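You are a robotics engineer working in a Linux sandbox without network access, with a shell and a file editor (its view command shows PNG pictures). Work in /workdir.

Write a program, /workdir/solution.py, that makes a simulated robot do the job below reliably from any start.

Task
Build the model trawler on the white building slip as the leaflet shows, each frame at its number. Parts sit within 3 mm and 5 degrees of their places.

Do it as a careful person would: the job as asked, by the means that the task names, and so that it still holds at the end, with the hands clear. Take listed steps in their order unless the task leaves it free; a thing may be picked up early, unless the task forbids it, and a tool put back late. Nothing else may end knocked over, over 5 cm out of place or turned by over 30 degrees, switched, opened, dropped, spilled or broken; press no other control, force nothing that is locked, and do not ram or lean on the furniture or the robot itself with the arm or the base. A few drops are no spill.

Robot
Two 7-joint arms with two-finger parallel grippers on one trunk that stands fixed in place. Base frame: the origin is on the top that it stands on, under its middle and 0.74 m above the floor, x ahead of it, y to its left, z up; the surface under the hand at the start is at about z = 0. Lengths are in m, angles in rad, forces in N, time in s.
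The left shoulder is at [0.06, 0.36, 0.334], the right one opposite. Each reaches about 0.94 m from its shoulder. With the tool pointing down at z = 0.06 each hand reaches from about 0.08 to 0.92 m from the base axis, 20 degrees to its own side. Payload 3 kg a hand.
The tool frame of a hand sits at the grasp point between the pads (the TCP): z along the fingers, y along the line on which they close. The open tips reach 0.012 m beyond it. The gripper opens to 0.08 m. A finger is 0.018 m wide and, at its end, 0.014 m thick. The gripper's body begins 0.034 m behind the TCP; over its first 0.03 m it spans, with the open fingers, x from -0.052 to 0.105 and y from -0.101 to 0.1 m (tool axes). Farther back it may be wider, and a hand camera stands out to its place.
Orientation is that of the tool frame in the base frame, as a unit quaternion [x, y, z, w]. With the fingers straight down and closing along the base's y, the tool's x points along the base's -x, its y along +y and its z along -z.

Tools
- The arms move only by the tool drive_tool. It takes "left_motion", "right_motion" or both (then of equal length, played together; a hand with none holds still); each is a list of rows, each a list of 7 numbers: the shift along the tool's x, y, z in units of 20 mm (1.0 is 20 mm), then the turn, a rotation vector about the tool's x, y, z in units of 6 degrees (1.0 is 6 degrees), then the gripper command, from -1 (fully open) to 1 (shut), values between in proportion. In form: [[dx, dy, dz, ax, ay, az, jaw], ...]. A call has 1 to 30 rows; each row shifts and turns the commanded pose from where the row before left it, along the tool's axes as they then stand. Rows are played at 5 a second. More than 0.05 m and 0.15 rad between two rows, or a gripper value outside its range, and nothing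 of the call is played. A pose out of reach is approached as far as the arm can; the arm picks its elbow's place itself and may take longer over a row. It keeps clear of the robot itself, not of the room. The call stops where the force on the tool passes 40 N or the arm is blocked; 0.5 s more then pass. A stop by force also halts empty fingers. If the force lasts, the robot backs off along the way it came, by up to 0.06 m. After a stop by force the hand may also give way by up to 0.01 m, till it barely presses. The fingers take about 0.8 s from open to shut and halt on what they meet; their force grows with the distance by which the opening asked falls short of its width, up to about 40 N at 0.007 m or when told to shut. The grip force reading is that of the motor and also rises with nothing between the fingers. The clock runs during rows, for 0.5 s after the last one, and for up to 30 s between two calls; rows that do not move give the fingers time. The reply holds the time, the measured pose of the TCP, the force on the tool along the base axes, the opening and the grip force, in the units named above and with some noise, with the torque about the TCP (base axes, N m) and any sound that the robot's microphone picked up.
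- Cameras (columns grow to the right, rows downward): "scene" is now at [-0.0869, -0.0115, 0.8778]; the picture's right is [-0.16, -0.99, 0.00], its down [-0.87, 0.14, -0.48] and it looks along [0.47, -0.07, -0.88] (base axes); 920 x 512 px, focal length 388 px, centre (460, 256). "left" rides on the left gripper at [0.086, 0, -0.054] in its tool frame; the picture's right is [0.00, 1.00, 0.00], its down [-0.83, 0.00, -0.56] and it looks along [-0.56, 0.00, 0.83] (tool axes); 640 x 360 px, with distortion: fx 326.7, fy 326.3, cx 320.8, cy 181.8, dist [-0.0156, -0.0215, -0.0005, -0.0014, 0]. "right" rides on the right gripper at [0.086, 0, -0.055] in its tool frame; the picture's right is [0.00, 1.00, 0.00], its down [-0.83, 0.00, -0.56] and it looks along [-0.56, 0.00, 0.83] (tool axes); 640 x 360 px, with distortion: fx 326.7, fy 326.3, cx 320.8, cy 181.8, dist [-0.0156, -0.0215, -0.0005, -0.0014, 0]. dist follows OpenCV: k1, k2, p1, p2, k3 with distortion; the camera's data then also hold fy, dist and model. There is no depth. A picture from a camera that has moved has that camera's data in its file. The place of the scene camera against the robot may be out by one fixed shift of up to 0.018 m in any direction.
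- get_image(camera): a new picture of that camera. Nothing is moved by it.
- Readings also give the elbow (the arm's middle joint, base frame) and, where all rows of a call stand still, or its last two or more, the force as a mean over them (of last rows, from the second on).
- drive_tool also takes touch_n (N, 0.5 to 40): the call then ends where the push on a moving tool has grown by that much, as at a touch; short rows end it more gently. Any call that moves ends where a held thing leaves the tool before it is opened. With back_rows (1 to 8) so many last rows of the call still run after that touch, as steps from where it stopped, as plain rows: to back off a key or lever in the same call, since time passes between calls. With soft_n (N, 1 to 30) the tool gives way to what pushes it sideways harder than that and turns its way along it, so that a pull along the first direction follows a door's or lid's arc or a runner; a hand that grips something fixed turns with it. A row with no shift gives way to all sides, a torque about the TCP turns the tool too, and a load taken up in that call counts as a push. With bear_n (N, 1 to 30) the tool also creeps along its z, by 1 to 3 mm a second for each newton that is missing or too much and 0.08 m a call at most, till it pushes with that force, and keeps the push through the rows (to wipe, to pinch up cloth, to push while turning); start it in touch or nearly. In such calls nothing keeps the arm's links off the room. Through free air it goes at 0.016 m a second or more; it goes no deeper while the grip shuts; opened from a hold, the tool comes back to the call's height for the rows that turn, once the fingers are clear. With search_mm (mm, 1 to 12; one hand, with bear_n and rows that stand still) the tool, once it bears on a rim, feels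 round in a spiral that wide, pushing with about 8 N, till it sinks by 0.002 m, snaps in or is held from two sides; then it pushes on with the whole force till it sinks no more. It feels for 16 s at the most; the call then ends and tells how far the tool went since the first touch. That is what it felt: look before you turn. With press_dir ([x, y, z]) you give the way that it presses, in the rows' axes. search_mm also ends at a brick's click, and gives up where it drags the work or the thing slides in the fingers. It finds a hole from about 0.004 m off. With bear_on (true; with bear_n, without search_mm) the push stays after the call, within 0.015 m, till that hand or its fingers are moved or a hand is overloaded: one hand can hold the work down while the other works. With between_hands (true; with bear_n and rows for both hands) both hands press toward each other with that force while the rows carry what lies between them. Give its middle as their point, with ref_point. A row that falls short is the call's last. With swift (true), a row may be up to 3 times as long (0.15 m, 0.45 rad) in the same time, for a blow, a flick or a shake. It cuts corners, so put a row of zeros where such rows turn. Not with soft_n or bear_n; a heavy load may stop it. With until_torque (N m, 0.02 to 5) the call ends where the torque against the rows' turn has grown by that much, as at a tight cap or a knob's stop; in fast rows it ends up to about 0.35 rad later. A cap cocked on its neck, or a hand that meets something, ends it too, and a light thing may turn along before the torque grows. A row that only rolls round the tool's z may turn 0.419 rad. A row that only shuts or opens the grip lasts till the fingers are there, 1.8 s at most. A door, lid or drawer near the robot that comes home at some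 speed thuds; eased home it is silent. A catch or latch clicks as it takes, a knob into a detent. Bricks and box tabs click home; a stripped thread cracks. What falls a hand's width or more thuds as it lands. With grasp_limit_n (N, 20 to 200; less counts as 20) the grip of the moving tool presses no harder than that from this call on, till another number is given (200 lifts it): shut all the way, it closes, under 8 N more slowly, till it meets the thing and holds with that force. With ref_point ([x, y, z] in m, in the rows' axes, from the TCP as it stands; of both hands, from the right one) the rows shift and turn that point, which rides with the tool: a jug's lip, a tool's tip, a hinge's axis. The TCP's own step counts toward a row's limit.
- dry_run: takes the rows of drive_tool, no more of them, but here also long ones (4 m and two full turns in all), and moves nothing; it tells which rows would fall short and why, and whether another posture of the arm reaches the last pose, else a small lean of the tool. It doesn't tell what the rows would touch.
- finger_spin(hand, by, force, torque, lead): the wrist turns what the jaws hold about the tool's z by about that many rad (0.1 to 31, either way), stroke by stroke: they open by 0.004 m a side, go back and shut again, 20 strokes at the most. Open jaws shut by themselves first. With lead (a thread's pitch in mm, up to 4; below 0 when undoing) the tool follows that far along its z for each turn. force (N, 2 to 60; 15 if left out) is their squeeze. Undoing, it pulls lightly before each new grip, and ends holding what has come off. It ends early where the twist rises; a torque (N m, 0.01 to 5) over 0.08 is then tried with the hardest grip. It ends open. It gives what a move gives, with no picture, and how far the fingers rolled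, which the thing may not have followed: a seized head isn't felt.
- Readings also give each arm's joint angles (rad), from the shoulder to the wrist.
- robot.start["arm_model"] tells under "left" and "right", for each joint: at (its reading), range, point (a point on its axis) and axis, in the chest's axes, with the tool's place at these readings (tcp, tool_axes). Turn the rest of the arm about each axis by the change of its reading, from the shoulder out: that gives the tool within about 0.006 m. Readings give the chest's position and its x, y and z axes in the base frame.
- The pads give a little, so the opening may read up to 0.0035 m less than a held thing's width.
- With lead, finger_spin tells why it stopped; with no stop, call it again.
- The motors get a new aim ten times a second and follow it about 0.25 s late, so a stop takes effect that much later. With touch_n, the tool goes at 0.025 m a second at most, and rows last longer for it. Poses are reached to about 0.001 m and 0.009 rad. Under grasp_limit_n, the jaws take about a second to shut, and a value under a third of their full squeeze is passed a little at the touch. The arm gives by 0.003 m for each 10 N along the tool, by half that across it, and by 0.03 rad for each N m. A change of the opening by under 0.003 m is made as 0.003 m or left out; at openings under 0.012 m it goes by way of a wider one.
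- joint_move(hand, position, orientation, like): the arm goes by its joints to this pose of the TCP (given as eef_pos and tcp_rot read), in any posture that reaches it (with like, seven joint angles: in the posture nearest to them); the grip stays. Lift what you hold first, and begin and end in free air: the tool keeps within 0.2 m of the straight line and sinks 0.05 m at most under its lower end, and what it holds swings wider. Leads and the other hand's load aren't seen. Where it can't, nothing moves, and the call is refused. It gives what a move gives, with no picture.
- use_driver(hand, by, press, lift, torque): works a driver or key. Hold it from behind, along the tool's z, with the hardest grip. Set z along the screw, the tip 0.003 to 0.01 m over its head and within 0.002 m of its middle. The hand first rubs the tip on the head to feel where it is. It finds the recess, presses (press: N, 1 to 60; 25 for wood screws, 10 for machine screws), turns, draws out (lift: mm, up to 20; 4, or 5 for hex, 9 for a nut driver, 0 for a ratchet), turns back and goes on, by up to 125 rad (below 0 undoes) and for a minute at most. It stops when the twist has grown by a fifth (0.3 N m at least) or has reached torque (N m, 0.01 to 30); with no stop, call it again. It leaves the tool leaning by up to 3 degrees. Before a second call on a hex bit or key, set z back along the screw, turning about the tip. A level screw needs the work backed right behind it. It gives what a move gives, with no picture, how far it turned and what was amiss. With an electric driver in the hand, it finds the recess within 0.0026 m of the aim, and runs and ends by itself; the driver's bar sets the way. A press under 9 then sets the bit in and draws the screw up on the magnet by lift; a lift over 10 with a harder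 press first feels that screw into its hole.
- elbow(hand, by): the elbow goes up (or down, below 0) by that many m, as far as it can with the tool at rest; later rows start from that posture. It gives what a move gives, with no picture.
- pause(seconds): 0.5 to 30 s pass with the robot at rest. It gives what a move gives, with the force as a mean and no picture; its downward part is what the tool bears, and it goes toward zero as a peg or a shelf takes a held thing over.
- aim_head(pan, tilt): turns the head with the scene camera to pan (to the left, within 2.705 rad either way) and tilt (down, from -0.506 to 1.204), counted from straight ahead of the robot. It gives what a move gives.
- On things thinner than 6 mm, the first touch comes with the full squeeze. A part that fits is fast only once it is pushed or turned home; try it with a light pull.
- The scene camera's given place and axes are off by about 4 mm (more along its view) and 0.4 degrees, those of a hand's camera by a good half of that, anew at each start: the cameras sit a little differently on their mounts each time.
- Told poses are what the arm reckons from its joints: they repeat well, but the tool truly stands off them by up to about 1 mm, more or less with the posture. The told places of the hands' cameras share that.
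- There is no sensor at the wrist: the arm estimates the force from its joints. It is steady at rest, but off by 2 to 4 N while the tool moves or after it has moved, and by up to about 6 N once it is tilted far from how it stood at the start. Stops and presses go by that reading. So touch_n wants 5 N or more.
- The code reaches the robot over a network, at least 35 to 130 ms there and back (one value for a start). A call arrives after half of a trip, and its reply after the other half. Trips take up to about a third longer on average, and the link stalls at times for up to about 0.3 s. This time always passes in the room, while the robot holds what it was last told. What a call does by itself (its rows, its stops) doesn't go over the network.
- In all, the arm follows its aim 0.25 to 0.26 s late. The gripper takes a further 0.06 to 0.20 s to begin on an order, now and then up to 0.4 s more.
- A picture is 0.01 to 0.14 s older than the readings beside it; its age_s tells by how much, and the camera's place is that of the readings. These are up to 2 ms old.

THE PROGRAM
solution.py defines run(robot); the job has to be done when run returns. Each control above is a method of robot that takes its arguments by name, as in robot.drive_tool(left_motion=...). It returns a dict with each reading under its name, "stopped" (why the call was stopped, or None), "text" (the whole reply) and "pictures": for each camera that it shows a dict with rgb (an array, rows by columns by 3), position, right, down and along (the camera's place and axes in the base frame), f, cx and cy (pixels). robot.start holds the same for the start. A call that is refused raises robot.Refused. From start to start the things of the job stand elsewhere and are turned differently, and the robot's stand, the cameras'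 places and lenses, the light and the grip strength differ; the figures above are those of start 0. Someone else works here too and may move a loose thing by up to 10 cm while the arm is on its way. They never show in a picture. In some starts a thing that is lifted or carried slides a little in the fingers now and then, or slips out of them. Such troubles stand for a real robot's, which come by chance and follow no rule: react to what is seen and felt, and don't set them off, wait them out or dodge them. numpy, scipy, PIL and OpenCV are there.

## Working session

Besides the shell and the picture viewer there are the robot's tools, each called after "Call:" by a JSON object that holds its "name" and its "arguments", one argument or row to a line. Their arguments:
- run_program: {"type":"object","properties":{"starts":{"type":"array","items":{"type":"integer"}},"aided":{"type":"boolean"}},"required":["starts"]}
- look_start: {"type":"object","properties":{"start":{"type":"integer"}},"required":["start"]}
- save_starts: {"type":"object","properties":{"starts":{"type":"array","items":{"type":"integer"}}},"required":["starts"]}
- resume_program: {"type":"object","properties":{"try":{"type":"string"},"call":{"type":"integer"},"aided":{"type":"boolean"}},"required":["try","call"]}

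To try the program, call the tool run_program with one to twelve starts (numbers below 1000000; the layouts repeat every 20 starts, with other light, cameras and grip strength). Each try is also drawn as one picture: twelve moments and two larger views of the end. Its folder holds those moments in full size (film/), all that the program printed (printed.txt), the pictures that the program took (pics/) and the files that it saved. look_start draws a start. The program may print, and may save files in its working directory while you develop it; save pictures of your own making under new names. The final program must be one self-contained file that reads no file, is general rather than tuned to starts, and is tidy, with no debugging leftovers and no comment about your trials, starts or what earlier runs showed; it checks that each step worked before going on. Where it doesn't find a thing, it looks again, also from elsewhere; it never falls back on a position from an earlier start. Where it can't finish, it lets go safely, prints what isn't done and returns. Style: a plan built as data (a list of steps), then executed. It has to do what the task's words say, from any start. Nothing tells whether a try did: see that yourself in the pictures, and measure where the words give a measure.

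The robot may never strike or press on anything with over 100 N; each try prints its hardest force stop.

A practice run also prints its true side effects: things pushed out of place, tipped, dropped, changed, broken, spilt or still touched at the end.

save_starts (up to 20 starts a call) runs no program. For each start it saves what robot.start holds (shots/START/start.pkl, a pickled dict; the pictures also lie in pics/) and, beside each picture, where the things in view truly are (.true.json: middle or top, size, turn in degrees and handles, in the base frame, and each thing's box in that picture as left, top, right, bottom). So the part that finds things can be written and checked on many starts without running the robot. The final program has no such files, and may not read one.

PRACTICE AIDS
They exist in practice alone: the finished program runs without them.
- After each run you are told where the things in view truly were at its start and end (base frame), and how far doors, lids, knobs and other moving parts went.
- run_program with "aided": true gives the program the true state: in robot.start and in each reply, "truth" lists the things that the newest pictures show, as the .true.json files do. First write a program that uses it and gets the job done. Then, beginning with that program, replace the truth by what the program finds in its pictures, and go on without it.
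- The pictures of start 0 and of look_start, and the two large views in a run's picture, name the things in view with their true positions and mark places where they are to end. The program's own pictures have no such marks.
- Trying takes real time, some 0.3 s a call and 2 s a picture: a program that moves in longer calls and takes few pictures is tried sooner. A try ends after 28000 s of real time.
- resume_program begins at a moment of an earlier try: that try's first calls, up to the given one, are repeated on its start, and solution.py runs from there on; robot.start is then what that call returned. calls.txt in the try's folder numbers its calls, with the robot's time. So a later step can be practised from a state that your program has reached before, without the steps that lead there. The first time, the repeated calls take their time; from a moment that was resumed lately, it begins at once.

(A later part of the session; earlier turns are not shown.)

```bash
cd /workdir && python3 -c "
from PIL import Image
Image.open('shots/10/pics/000_scene.png').crop((100,60,720,512)).resize((1860,1356),Image.LANCZOS).save('v1.png')
Image.open('shots/12/pics/000_scene.png').crop((200,0,720,340)).resize((1820,1190),Image.LANCZOS).save('v2.png')
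"; cat shots/15/pics/*.true.json | python3 -c "
import sys,re
print(re.findall(r'\{\"name\": \"bo[^}]*\}',sys.stdin.read()))"; grep -o '{"name": "trawler wheelhouse[^}]*}' shots/*/pics/000_scene.true.json
```

```text
[]
shots/0/pics/000_scene.true.json:{"name": "trawler wheelhouse", "centre": [0.554, -0.275, 0.025], "size": [0.042, 0.04, 0.038], "yaw": 135.0, "tilt": 15, "foot_top_z": [-0.001, 0.051], "box": [510, 177, 530, 197]}
shots/1/pics/000_scene.true.json:{"name": "trawler wheelhouse", "centre": [0.502, -0.277, 0.029], "size": [0.042, 0.04, 0.038], "yaw": -130.0, "tilt": 0, "foot_top_z": [0.01, 0.048], "box": [591, 227, 620, 255]}
shots/10/pics/000_scene.true.json:{"name": "trawler wheelhouse", "centre": [0.48, -0.272, 0.029], "size": [0.042, 0.04, 0.038], "yaw": 151.0, "tilt": 0, "foot_top_z": [0.01, 0.048], "box": [485, 202, 510, 229]}
shots/11/pics/000_scene.true.json:{"name": "trawler wheelhouse", "centre": [0.51, -0.305, 0.025], "size": [0.042, 0.04, 0.038], "yaw": -107.0, "tilt": 19, "foot_top_z": [-0.001, 0.051], "box": [406, 65, 437, 93]}
shots/12/pics/000_scene.true.json:{"name": "trawler wheelhouse", "centre": [0.535, -0.348, 0.029], "size": [0.042, 0.04, 0.038], "yaw": -2.0, "tilt": 0, "foot_top_z": [0.01, 0.048], "box": [637, 104, 664, 133]}
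shots/13/pics/000_scene.true.json:{"name": "trawler wheelhouse", "centre": [0.477, -0.506, 0.025], "size": [0.042, 0.04, 0.038], "yaw": 148.0, "tilt": 16, "foot_top_z": [-0.001, 0.051], "box": [609, 191, 636, 218]}
shots/14/pics/000_scene.true.json:{"name": "trawler wheelhouse", "centre": [0.556, -0.238, 0.025], "size": [0.042, 0.04, 0.038], "yaw": 54.0, "tilt": 15, "foot_top_z": [-0.001, 0.05], "box": [469, 180, 500, 207]}
shots/15/pics/000_scene.true.json:{"name": "trawler wheelhouse", "centre": [0.339, -0.421, 0.029], "size": [0.042, 0.04, 0.038], "yaw": -76.0, "tilt": 0, "foot_top_z": [0.01, 0.048], "box": [483, 237, 496, 252]}
shots/16/pics/000_scene.true.json:{"name": "trawler wheelhouse", "centre": [0.536, -0.282, 0.029], "size": [0.042, 0.04, 0.038], "yaw": -114.0, "tilt": 0, "foot_top_z": [0.01, 0.048], "box": [580, 62, 608, 93]}
shots/17/pics/000_scene.true.json:{"name": "trawler wheelhouse", "centre": [0.441, -0.286, 0.029], "size": [0.042, 0.04, 0.038], "yaw": -166.0, "tilt": 0, "foot_top_z": [0.01, 0.048], "box": [651, 201, 680, 228]}
shots/18/pics/000_scene.true.json:{"name": "trawler wheelhouse", "centre": [0.536, -0.257, 0.029], "size": [0.042, 0.04, 0.038], "yaw": 93.0, "tilt": 0, "foot_top_z": [0.01, 0.048], "box": [601, 136, 628, 164]}
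shots/19/pics/000_scene.true.json:{"name": "trawler wheelhouse", "centre": [0.405, -0.488, 0.029], "size": [0.042, 0.04, 0.038], "yaw": 103.0, "tilt": 0, "foot_top_z": [0.01, 0.048], "box": [631, 180, 663, 212]}
shots/2/pics/000_scene.true.json:{"name": "trawler wheelhouse", "centre": [0.519, -0.308, 0.025], "size": [0.042, 0.04, 0.038], "yaw": 71.0, "tilt": 19, "foot_top_z": [-0.001, 0.05], "box": [448, 155, 475, 175]}
shots/3/pics/000_scene.true.json:{"name": "trawler wheelhouse", "centre": [0.401, -0.327, 0.02], "size": [0.042, 0.04, 0.038], "yaw": 95.0, "tilt": 86, "foot_top_z": [-0.002, 0.042], "box": [531, 143, 556, 172]}
shots/4/pics/000_scene.true.json:{"name": "trawler wheelhouse", "centre": [0.38, -0.303, 0.026], "size": [0.042, 0.04, 0.038], "yaw": 115.0, "tilt": 18, "foot_top_z": [-0.001, 0.052], "box": [611, 172, 636, 198]}
shots/5/pics/000_scene.true.json:{"name": "trawler wheelhouse", "centre": [0.371, -0.287, 0.029], "size": [0.042, 0.04, 0.038], "yaw": 54.0, "tilt": 0, "foot_top_z": [0.01, 0.048], "box": [585, 206, 618, 234]}
shots/6/pics/000_scene.true.json:{"name": "trawler wheelhouse", "centre": [0.467, -0.308, 0.025], "size": [0.042, 0.04, 0.038], "yaw": 140.0, "tilt": 14, "foot_top_z": [-0.001, 0.05], "box": [644, 225, 679, 255]}
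shots/7/pics/000_scene.true.json:{"name": "trawler wheelhouse", "centre": [0.474, -0.275, 0.029], "size": [0.042, 0.04, 0.038], "yaw": 158.0, "tilt": 0, "foot_top_z": [0.01, 0.048], "box": [619, 305, 652, 336]}
shots/8/pics/000_scene.true.json:{"name": "trawler wheelhouse", "centre": [0.461, -0.262, 0.029], "size": [0.042, 0.04, 0.038], "yaw": -112.0, "tilt": 0, "foot_top_z": [0.01, 0.048], "box": [595, 162, 624, 192]}
shots/9/pics/000_scene.true.json:{"name": "trawler wheelhouse", "centre": [0.366, -0.275, 0.029], "size": [0.042, 0.04, 0.038], "yaw": -169.0, "tilt": 0, "foot_top_z": [0.01, 0.048], "box": [573, 160, 600, 189]}
```

View /workdir/v1.png

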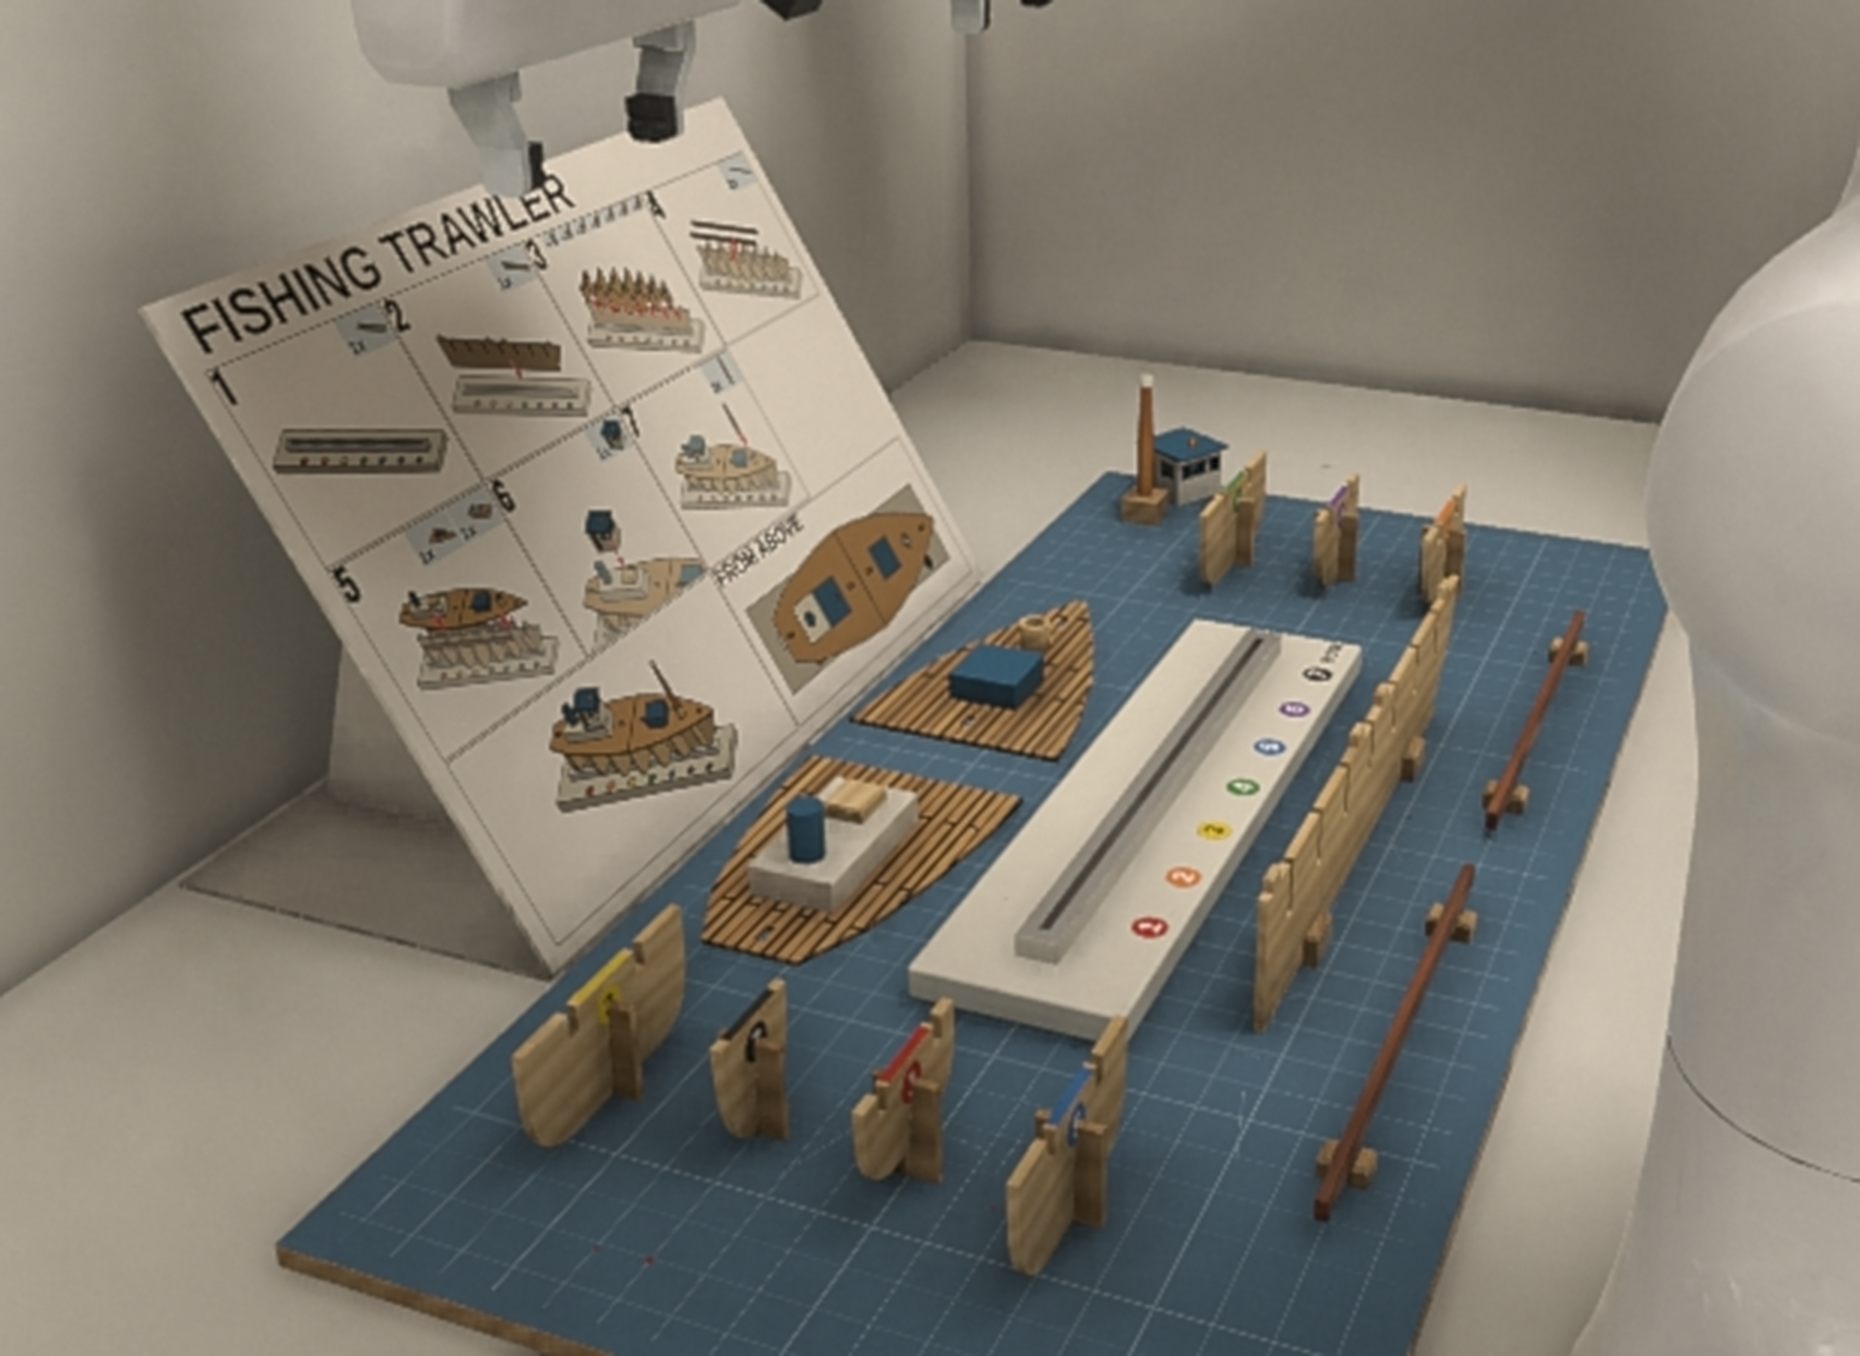

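View /workdir/v2.png

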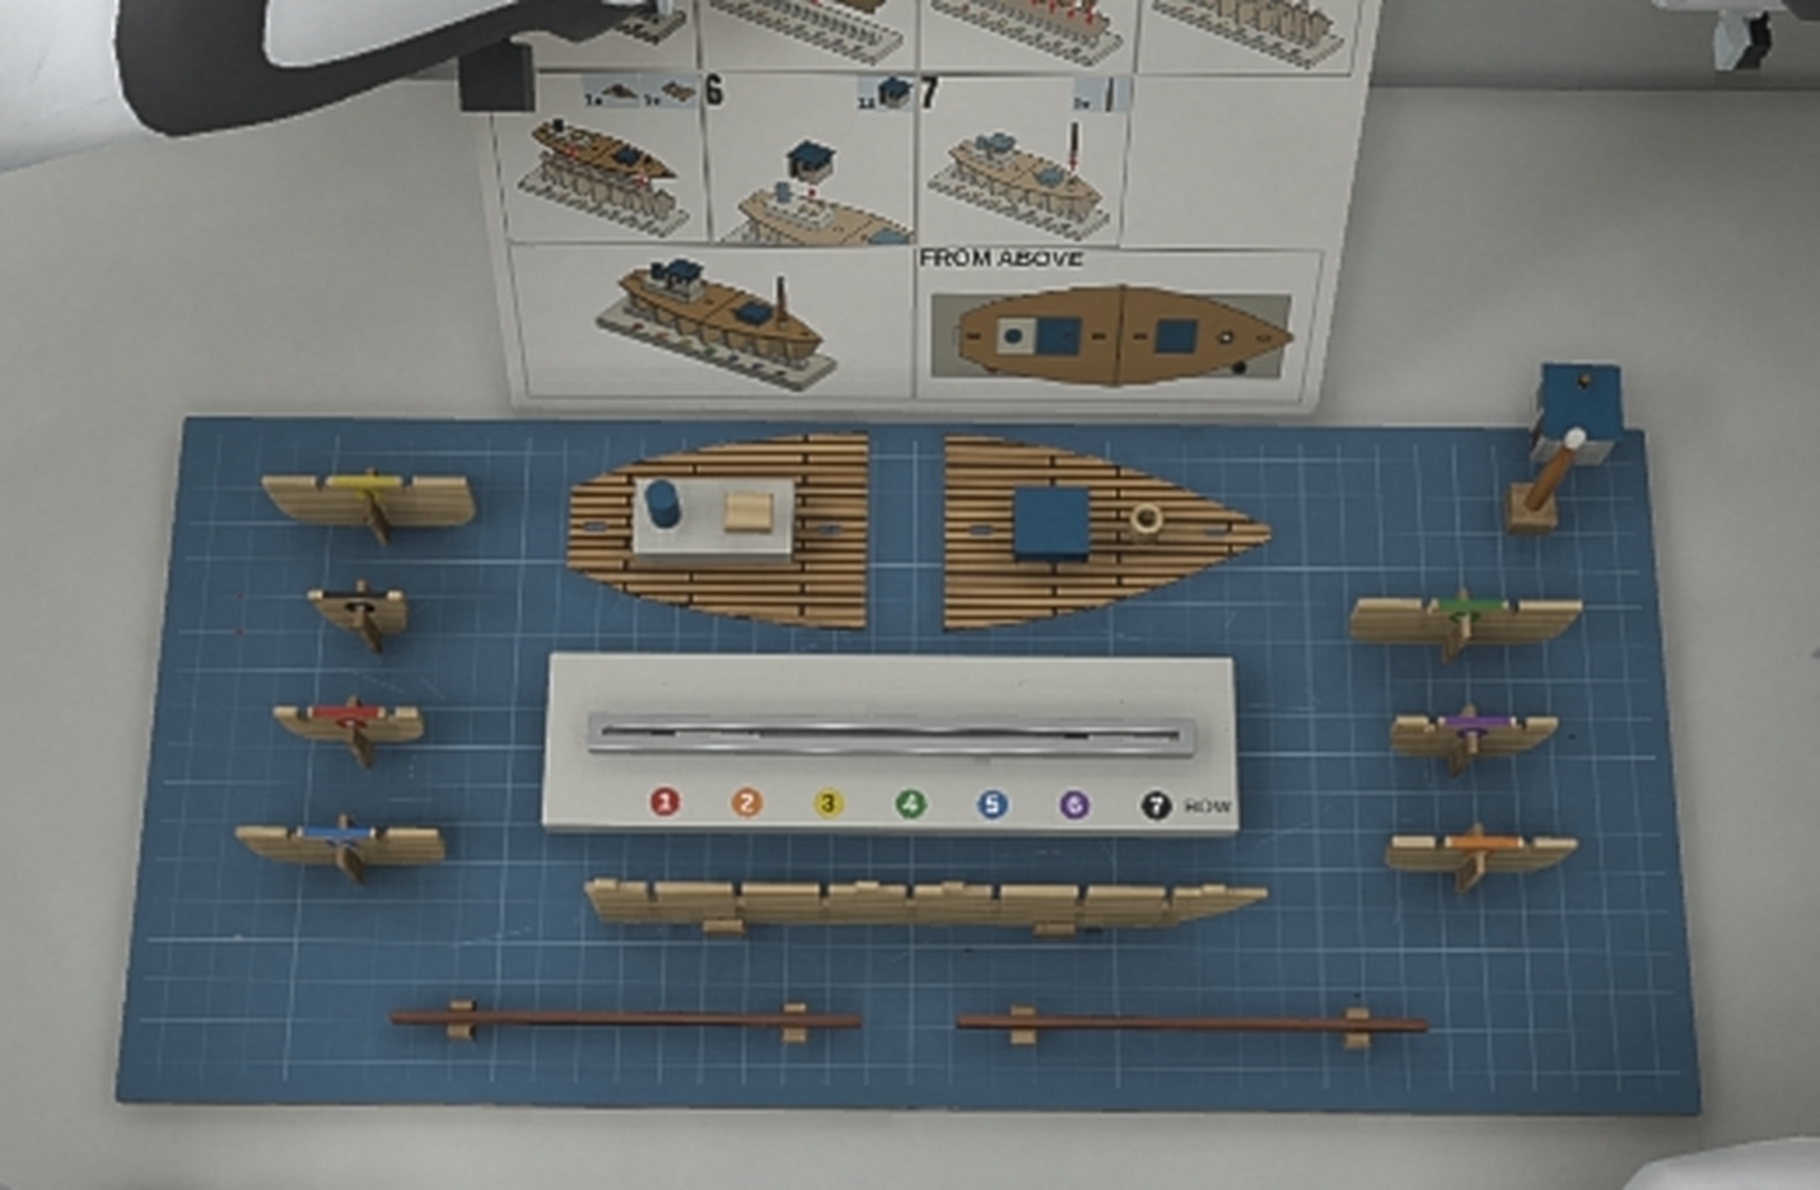

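```bash
mkdir -p /workdir/dev && cd /workdir/dev && cat > xlib.py <<'EOF'
import numpy as np, math, pickle, time
from scipy.spatial.transform import Rotation as Rot
DOWN=np.array([[-1.,0,0],[0,1,0],[0,0,-1]])
def Rz(d): return Rot.from_euler('z',d,degrees=True).as_matrix()
def Ry(d): return Rot.from_euler('y',d,degrees=True).as_matrix()
def Rx(d): return Rot.from_euler('x',d,degrees=True).as_matrix()
def ori(yaw=0,pitch=0,roll=0): return Rz(yaw)@Ry(pitch)@Rx(roll)@DOWN
CAMP=np.array([0.086,0,-0.054]); CAMA=np.array([-0.5628,0,0.8267])
class X:
    def __init__(s,robot):
        s.r=robot; s.last=robot.start; s.jaw={h:(1-2*robot.start[h+'_width']/0.08 if robot.start[h+'_grip_force']<5 else 1) for h in('left','right')}; s.n=0
        for h in s.jaw: s.jaw[h]=float(np.clip(s.jaw[h],-1,1))
    def pose(s,h): return np.array(s.last[h+'_eef_pos']),Rot.from_quat(s.last[h+'_tcp_rot']).as_matrix()
    def rows(s,p0,R0,p1,R1,jaw,step=0.04,turn=0.14):
        rv=Rot.from_matrix(R0.T@R1).as_rotvec()
        n=max(1,math.ceil(np.linalg.norm(p1-p0)/step),math.ceil(np.linalg.norm(rv)/turn))
        out=[]
        for i in range(n):
            Ri=R0@Rot.from_rotvec(rv*i/n).as_matrix()
            out.append([*(Ri.T@(p1-p0)/n/0.02).tolist(),*(rv/n/math.radians(6)).tolist(),jaw])
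        return out
    def go(s,h,p=None,R=None,width=None,step=0.04,hold=0,say=True,**kw):
        p0,R0=s.pose(h); p=p0 if p is None else np.array(p,float); R=R0 if R is None else R
        if width is not None: s.jaw[h]=1-2*width/0.08
        rows=s.rows(p0,R0,p,R,s.jaw[h],step)+[[0,0,0,0,0,0,s.jaw[h]]]*hold
        while rows:
            s.last=s.r.drive_tool(**{h+'_motion':rows[:30]},**kw); rows=rows[30:]
            if s.last['stopped']: break
        q,Q=s.pose(h)
        if say: print(f"t={s.last['time_s']:.1f} {h} to {np.round(p*1000,1)} err {np.round((q-p)*1000,1)} rot {np.round(np.degrees(Rot.from_matrix(Q@R.T).as_rotvec()),2)} F {s.last[h+'_contact_force']} w {s.last[h+'_width']} g {s.last[h+'_grip_force']} stop {s.last['stopped']}")
        return s.last
    def view(s,h,target,dist,R,name,safe=0.16):
        p=np.array(target)-R@CAMA*dist-R@CAMP
        p0,R0=s.pose(h)
        if safe:
            if p0[2]<safe: s.go(h,[p0[0],p0[1],safe],say=False)
            s.go(h,[p[0],p[1],max(p[2],safe)],R,say=False)
        s.go(h,p,R,hold=1)
        s.snap(h,name)
    def snap(s,h,name):
        a=s.r.get_image(camera=h); s.last=a if 'left_eef_pos' in a else s.last
        pickle.dump(a,open(f'{s.n:03d}_{name}.pkl','wb')); s.n+=1
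        return a
EOF
cat > e1.py <<'EOF'
def run(robot):
    x=X(robot)
    print([k for k in dir(robot) if not k.startswith('_')])
    a=x.go('right',[0.35,-0.45,0.3],ori())
    print(a['text']); print(a.keys(), a['pictures'].keys())
    a=x.snap('left','first'); print(a['text']); print(a.keys())
    # leaflet
    x.go('left',[0.45,0.1,0.3],ori())
    for y in (0.1,-0.0,-0.1):
        x.view('left',[0.665,y,0.2],0.17,ori(0,-25),'leafhi',safe=0)
    for y in (-0.1,0.0,0.1):
        x.view('left',[0.61,y,0.11],0.17,ori(0,-25),'leafmid',safe=0)
    for y in (0.1,-0.1):
        x.view('left',[0.575,y,0.05],0.19,ori(0,-5),'leaflo',safe=0)
    x.view('left',[0.357,0,0.03],0.3,ori(0,34),'top')
    for y in (0.1,0,-0.1):
        x.view('left',[0.357,y,0.03],0.14,ori(0,34),'sliptop',safe=0)
    for y in (-0.1,0,0.1):
        x.view('left',[0.269,y,0.06],0.13,ori(0,0),'keel',safe=0)
    x.view('left',[0.475,0.09,0.03],0.17,ori(0,30),'aft')
    x.view('left',[0.475,-0.1,0.03],0.17,ori(0,30),'fore')
    for xx in (0.477,0.417,0.357,0.297):
        x.view('left',[xx,0.26,0.045],0.135,ori(0,0),'frameL')
    x.go('left',[0.35,0.35,0.3],ori())
    for xx in (0.297,0.357,0.417):
        x.view('right',[xx,-0.28,0.045],0.135,ori(0,0),'frameR')
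    x.view('right',[0.487,-0.325,0.05],0.18,ori(0,0),'mast')
    x.view('right',[0.554,-0.275,0.03],0.2,ori(0,20),'wh')
EOF
cat xlib.py e1.py > ../solution.py
```

```text
(no output)
```

Call:
{"name": "run_program", "arguments": {
  "starts": [0],
  "aided": true
}}

```text
start 0: the program ran to its end; ended at 76 s after 79 calls; force stops 0; side effects: none; picture: runs/003_start0/film.png
truly, at the start (base frame, m): plywood keel middle [0.269, -0.018, 0.044], turned -90.0 degrees; hull frame middle [0.357, 0.26, 0.042], turned 0.0 degrees; hull frame middle [0.297, -0.28, 0.038], turned 0.0 degrees; hull frame middle [0.477, 0.26, 0.036], turned 0.0 degrees; hull frame middle [0.417, -0.28, 0.036], turned 0.0 degrees; hull frame middle [0.297, 0.26, 0.036], turned 0.0 degrees; hull frame middle [0.357, -0.28, 0.036], turned 0.0 degrees; hull frame middle [0.417, 0.26, 0.037], turned 0.0 degrees; brown stringer middle [0.217, 0.125, 0.02], turned -90.0 degrees; brown stringer middle [0.217, -0.145, 0.02], turned -90.0 degrees; aft deck middle [0.475, 0.09, 0.031], turned -90.0 degrees; fore deck middle [0.475, -0.109, 0.02], turned -90.0 degrees; trawler wheelhouse middle [0.554, -0.275, 0.025], turned 135.0 degrees; trawler mast middle [0.487, -0.325, 0.055], turned -90.0 degrees; leaflet middle [0.644, -0.002, 0.133], turned -89.0 degrees; building slip middle [0.357, 0.0, 0.023], turned -90.0 degrees
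truly, at the end (base frame, m): plywood keel middle [0.269, -0.018, 0.044], turned -90.0 degrees; hull frame middle [0.357, 0.26, 0.042], turned 0.0 degrees; hull frame middle [0.477, 0.26, 0.036], turned 0.0 degrees; hull frame middle [0.297, 0.26, 0.036], turned 0.0 degrees; hull frame middle [0.417, 0.26, 0.037], turned 0.0 degrees; brown stringer middle [0.217, 0.125, 0.02], turned -90.0 degrees; brown stringer middle [0.217, -0.145, 0.02], turned -90.0 degrees; aft deck middle [0.475, 0.09, 0.031], turned -90.0 degrees; fore deck middle [0.475, -0.109, 0.02], turned -90.0 degrees; trawler wheelhouse middle [0.554, -0.275, 0.025], turned 135.0 degrees; trawler mast middle [0.487, -0.325, 0.055], turned -90.0 degrees; leaflet middle [0.644, -0.002, 0.133], turned -89.0 degrees; trawler kit board middle [0.357, -0.01, 0.025], turned -90.0 degrees; building slip middle [0.357, 0.0, 0.023], turned -90.0 degrees
.12] F [-0.7, 0.6, -2.4] w 0.08 g 0.0 stop None
t=16.1 left to [ 545.2 -100.   150.9] err [-0.5  0.1  1.3] rot [-0.11  0.07 -0.12] F [-1.1, 1.7, -2.2] w 0.08 g 0.1 stop None
t=19.6 left to [396.8   0.  237.2] err [-0.3 -0.  -0.4] rot [0.29 0.44 0.15] F [0.2, 1.5, -0.2] w 0.08 g 0.1 stop None
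t=21.5 left to [397.5 100.   77.2] err [0.9 0.7 0. ] rot [ 0.04 -0.17 -0.25] F [-0.4, 2.5, -2.3] w 0.08 g 0.0 stop None
t=23.1 left to [397.5   0.   77.2] err [ 0.8 -0.6 -0.4] rot [-0.11  0.19  0.03] F [0.7, 2.3, -1.7] w 0.08 g 0.0 stop None
t=24.6 left to [ 397.5 -100.    77.2] err [-0.3  0.2  0.1] rot [ 0.03 -0.28  0.11] F [-0.6, 2.9, -1.4] w 0.08 g 0.0 stop None
t=26.5 left to [ 281.8 -100.   113.5] err [-0.1  0.4  0.4] rot [0.23 0.11 0.  ] F [1.4, 2.3, -2.2] w 0.08 g 0.1 stop None
t=28.0 left to [281.8   0.  113.5] err [-0.  -0.2 -0.1] rot [-0.11  0.11  0.  ] F [0.8, 0.7, -1.3] w 0.08 g 0.0 stop None
t=29.5 left to [281.8 100.  113.5] err [ 0.4 -0.1 -0.2] rot [0.   0.11 0.  ] F [0.2, -2.1, -1.5] w 0.08 g 0.1 stop None
t=33.7 left to [509.9  90.  109.8] err [-0.6 -0.3 -0.2] rot [-0.31 -0.2  -0.27] F [-0.7, 1.7, -1.9] w 0.08 g 0.0 stop None
t=37.8 left to [ 509.9 -100.   109.8] err [0.1 0.  0.5] rot [ 0.05  0.13 -0.25] F [0.0, 1.5, -2.7] w 0.08 g 0.0 stop None
t=44.3 left to [487.  260.  102.6] err [-0.9  0.9  0.1] rot [-0.11 -0.23  0.  ] F [-0.1, 0.2, -2.4] w 0.08 g 0.2 stop None
t=47.8 left to [427.  260.  102.6] err [ 0.2 -0.2  0.2] rot [-0.11  0.23  0.  ] F [0.9, 0.0, -2.1] w 0.08 g 0.0 stop None
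t=51.1 left to [367.  260.  102.6] err [-0.3  0.6 -0.6] rot [-0.11  0.23  0.  ] F [-0.1, 0.2, -1.2] w 0.08 g 0.1 stop None
t=56.5 left to [307.  260.  102.6] err [-0.3 -0.2 -0. ] rot [0.   0.34 0.  ] F [-1.4, 0.0, -1.6] w 0.08 g 0.1 stop None
t=58.5 left to [350. 350. 300.] err [0.3 0.6 0.6] rot [-0.34 -0.23 -0.11] F [-1.2, -1.0, -0.4] w 0.08 g 0.1 stop None
t=62.1 right to [ 307.  -280.   102.6] err [ 0.4 -0.4 49.8] rot [0.   0.11 0.11] F [-0.9, 0.2, 0.3] w 0.08 g 0.0 stop None
t=65.7 right to [ 367.  -280.   102.6] err [-0.2  0.1 -0.1] rot [ 0.11 -0.46  0.11] F [-0.9, -0.4, 1.4] w 0.08 g 0.0 stop None
t=69.1 right to [ 427.  -280.   102.6] err [-0.2  0.7 -0.1] rot [ 0.11 -0.23 -0.34] F [-0.2, -0.1, 1.2] w 0.08 g 0.2 stop None
t=72.5 right to [ 471.7 -325.   144.8] err [-0.3  0.7 -0.1] rot [0.11 0.23 0.23] F [0.2, 0.1, 0.4] w 0.08 g 0.1 stop None
t=75.6 right to [ 567.1 -275.   143.7] err [-0.5 -0.3  0.6] rot [ 0.09 -0.3  -0.13] F [0.0, 1.3, 1.1] w 0.08 g 0.1 stop None
```

```bash
cd /workdir; ls runs/003_start0 runs/003_start0/pics | head -120; head -c 7000 runs/003_start0/printed.txt; head -30 runs/003_start0/calls.txt
```

```text
runs/003_start0:
000_first.pkl
001_leafhi.pkl
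002_leafhi.pkl
003_leafhi.pkl
004_leafmid.pkl
005_leafmid.pkl
006_leafmid.pkl
007_leaflo.pkl
008_leaflo.pkl
009_top.pkl
010_sliptop.pkl
011_sliptop.pkl
012_sliptop.pkl
013_keel.pkl
014_keel.pkl
015_keel.pkl
016_aft.pkl
017_fore.pkl
018_frameL.pkl
019_frameL.pkl
020_frameL.pkl
021_frameL.pkl
022_frameR.pkl
023_frameR.pkl
024_frameR.pkl
025_mast.pkl
026_wh.pkl
calls.txt
film
film.png
pics
printed.txt
solution.py

runs/003_start0/pics:
000_left.json
000_left.png
000_right.json
000_right.png
000_scene.json
000_scene.png
002_left.json
002_left.png
005_left.json
005_left.png
008_left.json
008_left.png
010_left.json
010_left.png
012_left.json
012_left.png
014_left.json
014_left.png
017_left.json
017_left.png
019_left.json
019_left.png
021_left.json
021_left.png
026_left.json
026_left.png
028_left.json
028_left.png
030_left.json
030_left.png
033_left.json
033_left.png
035_left.json
035_left.png
037_left.json
037_left.png
039_left.json
039_left.png
044_left.json
044_left.png
049_left.json
049_left.png
054_left.json
054_left.png
059_left.json
059_left.png
063_left.json
063_left.png
068_left.json
068_left.png
073_right.json
073_right.png
077_right.json
077_right.png
082_right.json
082_right.png
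087_right.json
087_right.png
091_right.json
091_right.png
['Refused', 'start']
t=1.4 right to [ 350. -450.  300.] err [-0.2 -0.5 -0.5] rot [ 0.11 -0.23  0.11] F [-1.1, 1.2, 0.2] w 0.08 g 0.1 stop None
time_s: 1.4
left_eef_pos: [0.565, 0.1648, 0.2916]
left_tcp_rot: [0.0, 1.0, 0.0, 0.0]
left_contact_force: [0.0, 0.2, 0.0]
left_wrist_torque: [0.03, 0.02, -0.04]
left_width: 0.08
left_grip_force: 0.1
left_joint angles: [0.291, 0.024, 0.079, 2.149, -0.003, 0.97, 0.37]
left_elbow: [0.1438, 0.3279, 0.648]
right_eef_pos: [0.3498, -0.4505, 0.2995]
right_tcp_rot: [-0.001, 1.0, 0.001, 0.002]
right_contact_force: [-1.1, 1.2, 0.2]
right_wrist_torque: [-0.13, 0.13, -0.02]
right_width: 0.08
right_grip_force: 0.1
right_joint angles: [-0.138, -0.782, -0.166, 2.841, -0.129, 1.077, -0.195]
right_elbow: [-0.1052, -0.3512, 0.6161]
right joints allow a turn about the tool's z of: [3.316, -4.189]
chest position: [-0.0, 0.0, 0.3341]
chest axes: [[1.0, -0.0001, 0.0], [0.0001, 1.0, 0.0], [0.0, 0.0, 1.0]]
head pan, tilt: [-0.157, 1.075]
dict_keys(['stopped', 'text', 'time_s', 'left_eef_pos', 'left_tcp_rot', 'left_contact_force', 'left_wrist_torque', 'left_width', 'left_grip_force', 'left_joint angles', 'left_elbow', 'right_eef_pos', 'right_tcp_rot', 'right_contact_force', 'right_wrist_torque', 'right_width', 'right_grip_force', 'right_joint angles', 'right_elbow', "right joints allow a turn about the tool's z of", 'chest position', 'chest axes', 'head pan, tilt', 'truth', 'pictures']) dict_keys([])
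taken
dict_keys(['stopped', 'text', 'taken', 'truth', 'pictures'])
t=3.1 left to [450. 100. 300.] err [-0.3 -0.2 -0.3] rot [ 0.   -0.11  0.  ] F [0.1, 0.8, -2.6] w 0.08 g 0.0 stop None
t=4.9 left to [619.7 100.  274.3] err [-0.1  0.7 -0.5] rot [-0.14  0.04  0.09] F [1.1, -1.8, -0.2] w 0.08 g 0.0 stop None
t=6.4 left to [619.7  -0.  274.3] err [-0.1 -0.6 -0.1] rot [0.22 0.04 0.05] F [0.9, 1.2, -1.1] w 0.08 g 0.1 stop None
t=7.9 left to [ 619.7 -100.   274.3] err [0.1 0.  0.5] rot [0.22 0.04 0.05] F [-1.0, -1.9, -2.3] w 0.08 g 0.2 stop None
t=9.4 left to [ 564.7 -100.   184.3] err [-0.6  0.   0.1] rot [-0.25  0.04  0.06] F [1.4, -0.9, -1.2] w 0.08 g 0.0 stop None
t=10.9 left to [564.7   0.  184.3] err [ 1.4 -0.3 -0. ] rot [ 0.   -0.18  0.  ] F [-0.6, -2.0, -2.0] w 0.08 g 0.1 stop None
t=12.5 left to [564.7 100.  184.3] err [-0.4 -0.1 -0.3] rot [-0.09  0.18 -0.14] F [0.3, -0.4, -3.5] w 0.08 g 0.2 stop None
t=14.0 left to [545.2 100.  150.9] err [ 0.4 -0.3  0. ] rot [ 0.22 -0.16  0.12] F [-0.7, 0.6, -2.4] w 0.08 g 0.0 stop None
t=16.1 left to [ 545.2 -100.   150.9] err [-0.5  0.1  1.3] rot [-0.11  0.07 -0.12] F [-1.1, 1.7, -2.2] w 0.08 g 0.1 stop None
t=19.6 left to [396.8   0.  237.2] err [-0.3 -0.  -0.4] rot [0.29 0.44 0.15] F [0.2, 1.5, -0.2] w 0.08 g 0.1 stop None
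t=21.5 left to [397.5 100.   77.2] err [0.9 0.7 0. ] rot [ 0.04 -0.17 -0.25] F [-0.4, 2.5, -2.3] w 0.08 g 0.0 stop None
t=23.1 left to [397.5   0.   77.2] err [ 0.8 -0.6 -0.4] rot [-0.11  0.19  0.03] F [0.7, 2.3, -1.7] w 0.08 g 0.0 stop None
t=24.6 left to [ 397.5 -100.    77.2] err [-0.3  0.2  0.1] rot [ 0.03 -0.28  0.11] F [-0.6, 2.9, -1.4] w 0.08 g 0.0 stop None
t=26.5 left to [ 281.8 -100.   113.5] err [-0.1  0.4  0.4] rot [0.23 0.11 0.  ] F [1.4, 2.3, -2.2] w 0.08 g 0.1 stop None
t=28.0 left to [281.8   0.  113.5] err [-0.  -0.2 -0.1] rot [-0.11  0.11  0.  ] F [0.8, 0.7, -1.3] w 0.08 g 0.0 stop None
t=29.5 left to [281.8 100.  113.5] err [ 0.4 -0.1 -0.2] rot [0.   0.11 0.  ] F [0.2, -2.1, -1.5] w 0.08 g 0.1 stop None
t=33.7 left to [509.9  90.  109.8] err [-0.6 -0.3 -0.2] rot [-0.31 -0.2  -0.27] F [-0.7, 1.7, -1.9] w 0.08 g 0.0 stop None
t=37.8 left to [ 509.9 -100.   109.8] err [0.1 0.  0.5] rot [ 0.05  0.13 -0.25] F [0.0, 1.5, -2.7] w 0.08 g 0.0 stop None
t=44.3 left to [487.  260.  102.6] err [-0.9  0.9  0.1] rot [-0.11 -0.23  0.  ] F [-0.1, 0.2, -2.4] w 0.08 g 0.2 stop None
t=47.8 left to [427.  260.  102.6] err [ 0.2 -0.2  0.2] rot [-0.11  0.23  0.  ] F [0.9, 0.0, -2.1] w 0.08 g 0.0 stop None
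t=51.1 left to [367.  260.  102.6] err [-0.3  0.6 -0.6] rot [-0.11  0.23  0.  ] F [-0.1, 0.2, -1.2] w 0.08 g 0.1 stop None
t=56.5 left to [307.  260.  102.6] err [-0.3 -0.2 -0. ] rot [0.   0.34 0.  ] F [-1.4, 0.0, -1.6] w 0.08 g 0.1 stop None
t=58.5 left to [350. 350. 300.] err [0.3 0.6 0.6] rot [-0.34 -0.23 -0.11] F [-1.2, -1.0, -0.4] w 0.08 g 0.1 stop None
t=62.1 right to [ 307.  -280.   102.6] err [ 0.4 -0.4 49.8] rot [0.   0.11 0.11] F [-0.9, 0.2, 0.3] w 0.08 g 0.0 stop None
t=65.7 right to [ 367.  -280.   102.6] err [-0.2  0.1 -0.1] rot [ 0.11 -0.46  0.11] F [-0.9, -0.4, 1.4] w 0.08 g 0.0 stop None
t=69.1 right to [ 427.  -280.   102.6] err [-0.2  0.7 -0.1] rot [ 0.11 -0.23 -0.34] F [-0.2, -0.1, 1.2] w 0.08 g 0.2 stop None
t=72.5 right to [ 471.7 -325.   144.8] err [-0.3  0.7 -0.1] rot [0.11 0.23 0.23] F [0.2, 0.1, 0.4] w 0.08 g 0.1 stop None
t=75.6 right to [ 567.1 -275.   143.7] err [-0.5 -0.3  0.6] rot [ 0.09 -0.3  -0.13] F [0.0, 1.3, 1.1] w 0.08 g 0.1 stop None
1 1.4 s drive_tool
2 1.5 s get_image
3 3.1 s drive_tool
4 4.9 s drive_tool
5 5.0 s get_image
6 6.4 s drive_tool
7 6.5 s get_image
8 7.9 s drive_tool
9 8.0 s get_image
10 9.4 s drive_tool
11 9.5 s get_image
12 10.9 s drive_tool
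13 11.0 s get_image
14 12.5 s drive_tool
15 12.6 s get_image
16 14.0 s drive_tool
17 14.1 s get_image
18 16.1 s drive_tool
19 16.1 s get_image
20 17.0 s drive_tool
21 18.6 s drive_tool
22 19.6 s drive_tool
23 19.7 s get_image
24 21.5 s drive_tool
25 21.6 s get_image
26 23.1 s drive_tool
27 23.2 s get_image
28 24.6 s drive_tool
29 24.7 s get_image
30 26.5 s drive_tool
```

View /workdir/runs/003_start0/film.png

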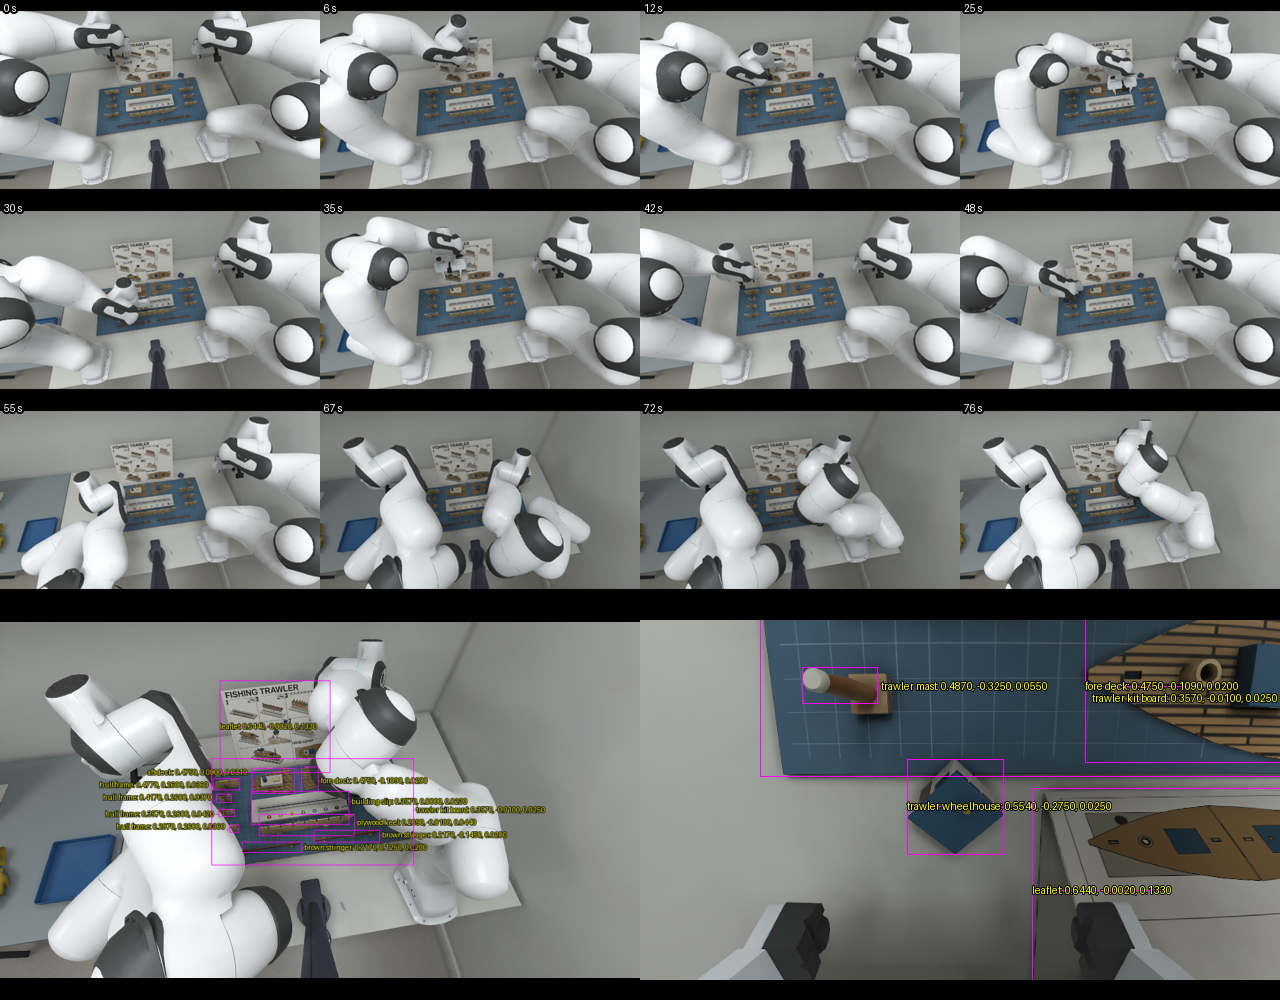

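```bash
cd /workdir/dev && cat > mont.py <<'EOF'
import sys,pickle,glob,numpy as np
from PIL import Image,ImageDraw
def load(f):
    if f.endswith('.pkl'):
        a=pickle.load(open(f,'rb')); p=list(a['pictures'].values())[0] if 'pictures' in a else a
        return Image.fromarray(np.asarray(p['rgb']).astype(np.uint8))
    return Image.open(f).convert('RGB')
def mont(out,files,cols=2,scale=1.5,rot=False,crop=None):
    ims=[]
    for f in files:
        im=load(f)
        if crop: im=im.crop(crop)
        if rot: im=im.rotate(180)
        im=im.resize((int(im.width*scale),int(im.height*scale)),Image.LANCZOS)
        ImageDraw.Draw(im).text((4,4),f.split('/')[-1],fill=(255,0,0)); ims.append(im)
    w=max(i.width for i in ims);h=max(i.height for i in ims)
    W=Image.new('RGB',(w*cols,h*((len(ims)+cols-1)//cols)))
    for i,im in enumerate(ims): W.paste(im,((i%cols)*w,(i//cols)*h))
    W.save(out)
if __name__=='__main__':
    mont(sys.argv[1],sys.argv[5:],int(sys.argv[2]),float(sys.argv[3]),sys.argv[4]=='r')
EOF
R=../runs/003_start0; python3 mont.py a.png 2 1.5 r $R/00[1-8]*.pkl; python3 mont.py b.png 2 1.5 r $R/009*.pkl $R/01[0-7]*.pkl;  python3 mont.py c.png 2 1.5 r $R/01[89]*.pkl $R/02[0-6]*.pkl
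```

```text
(no output)
```

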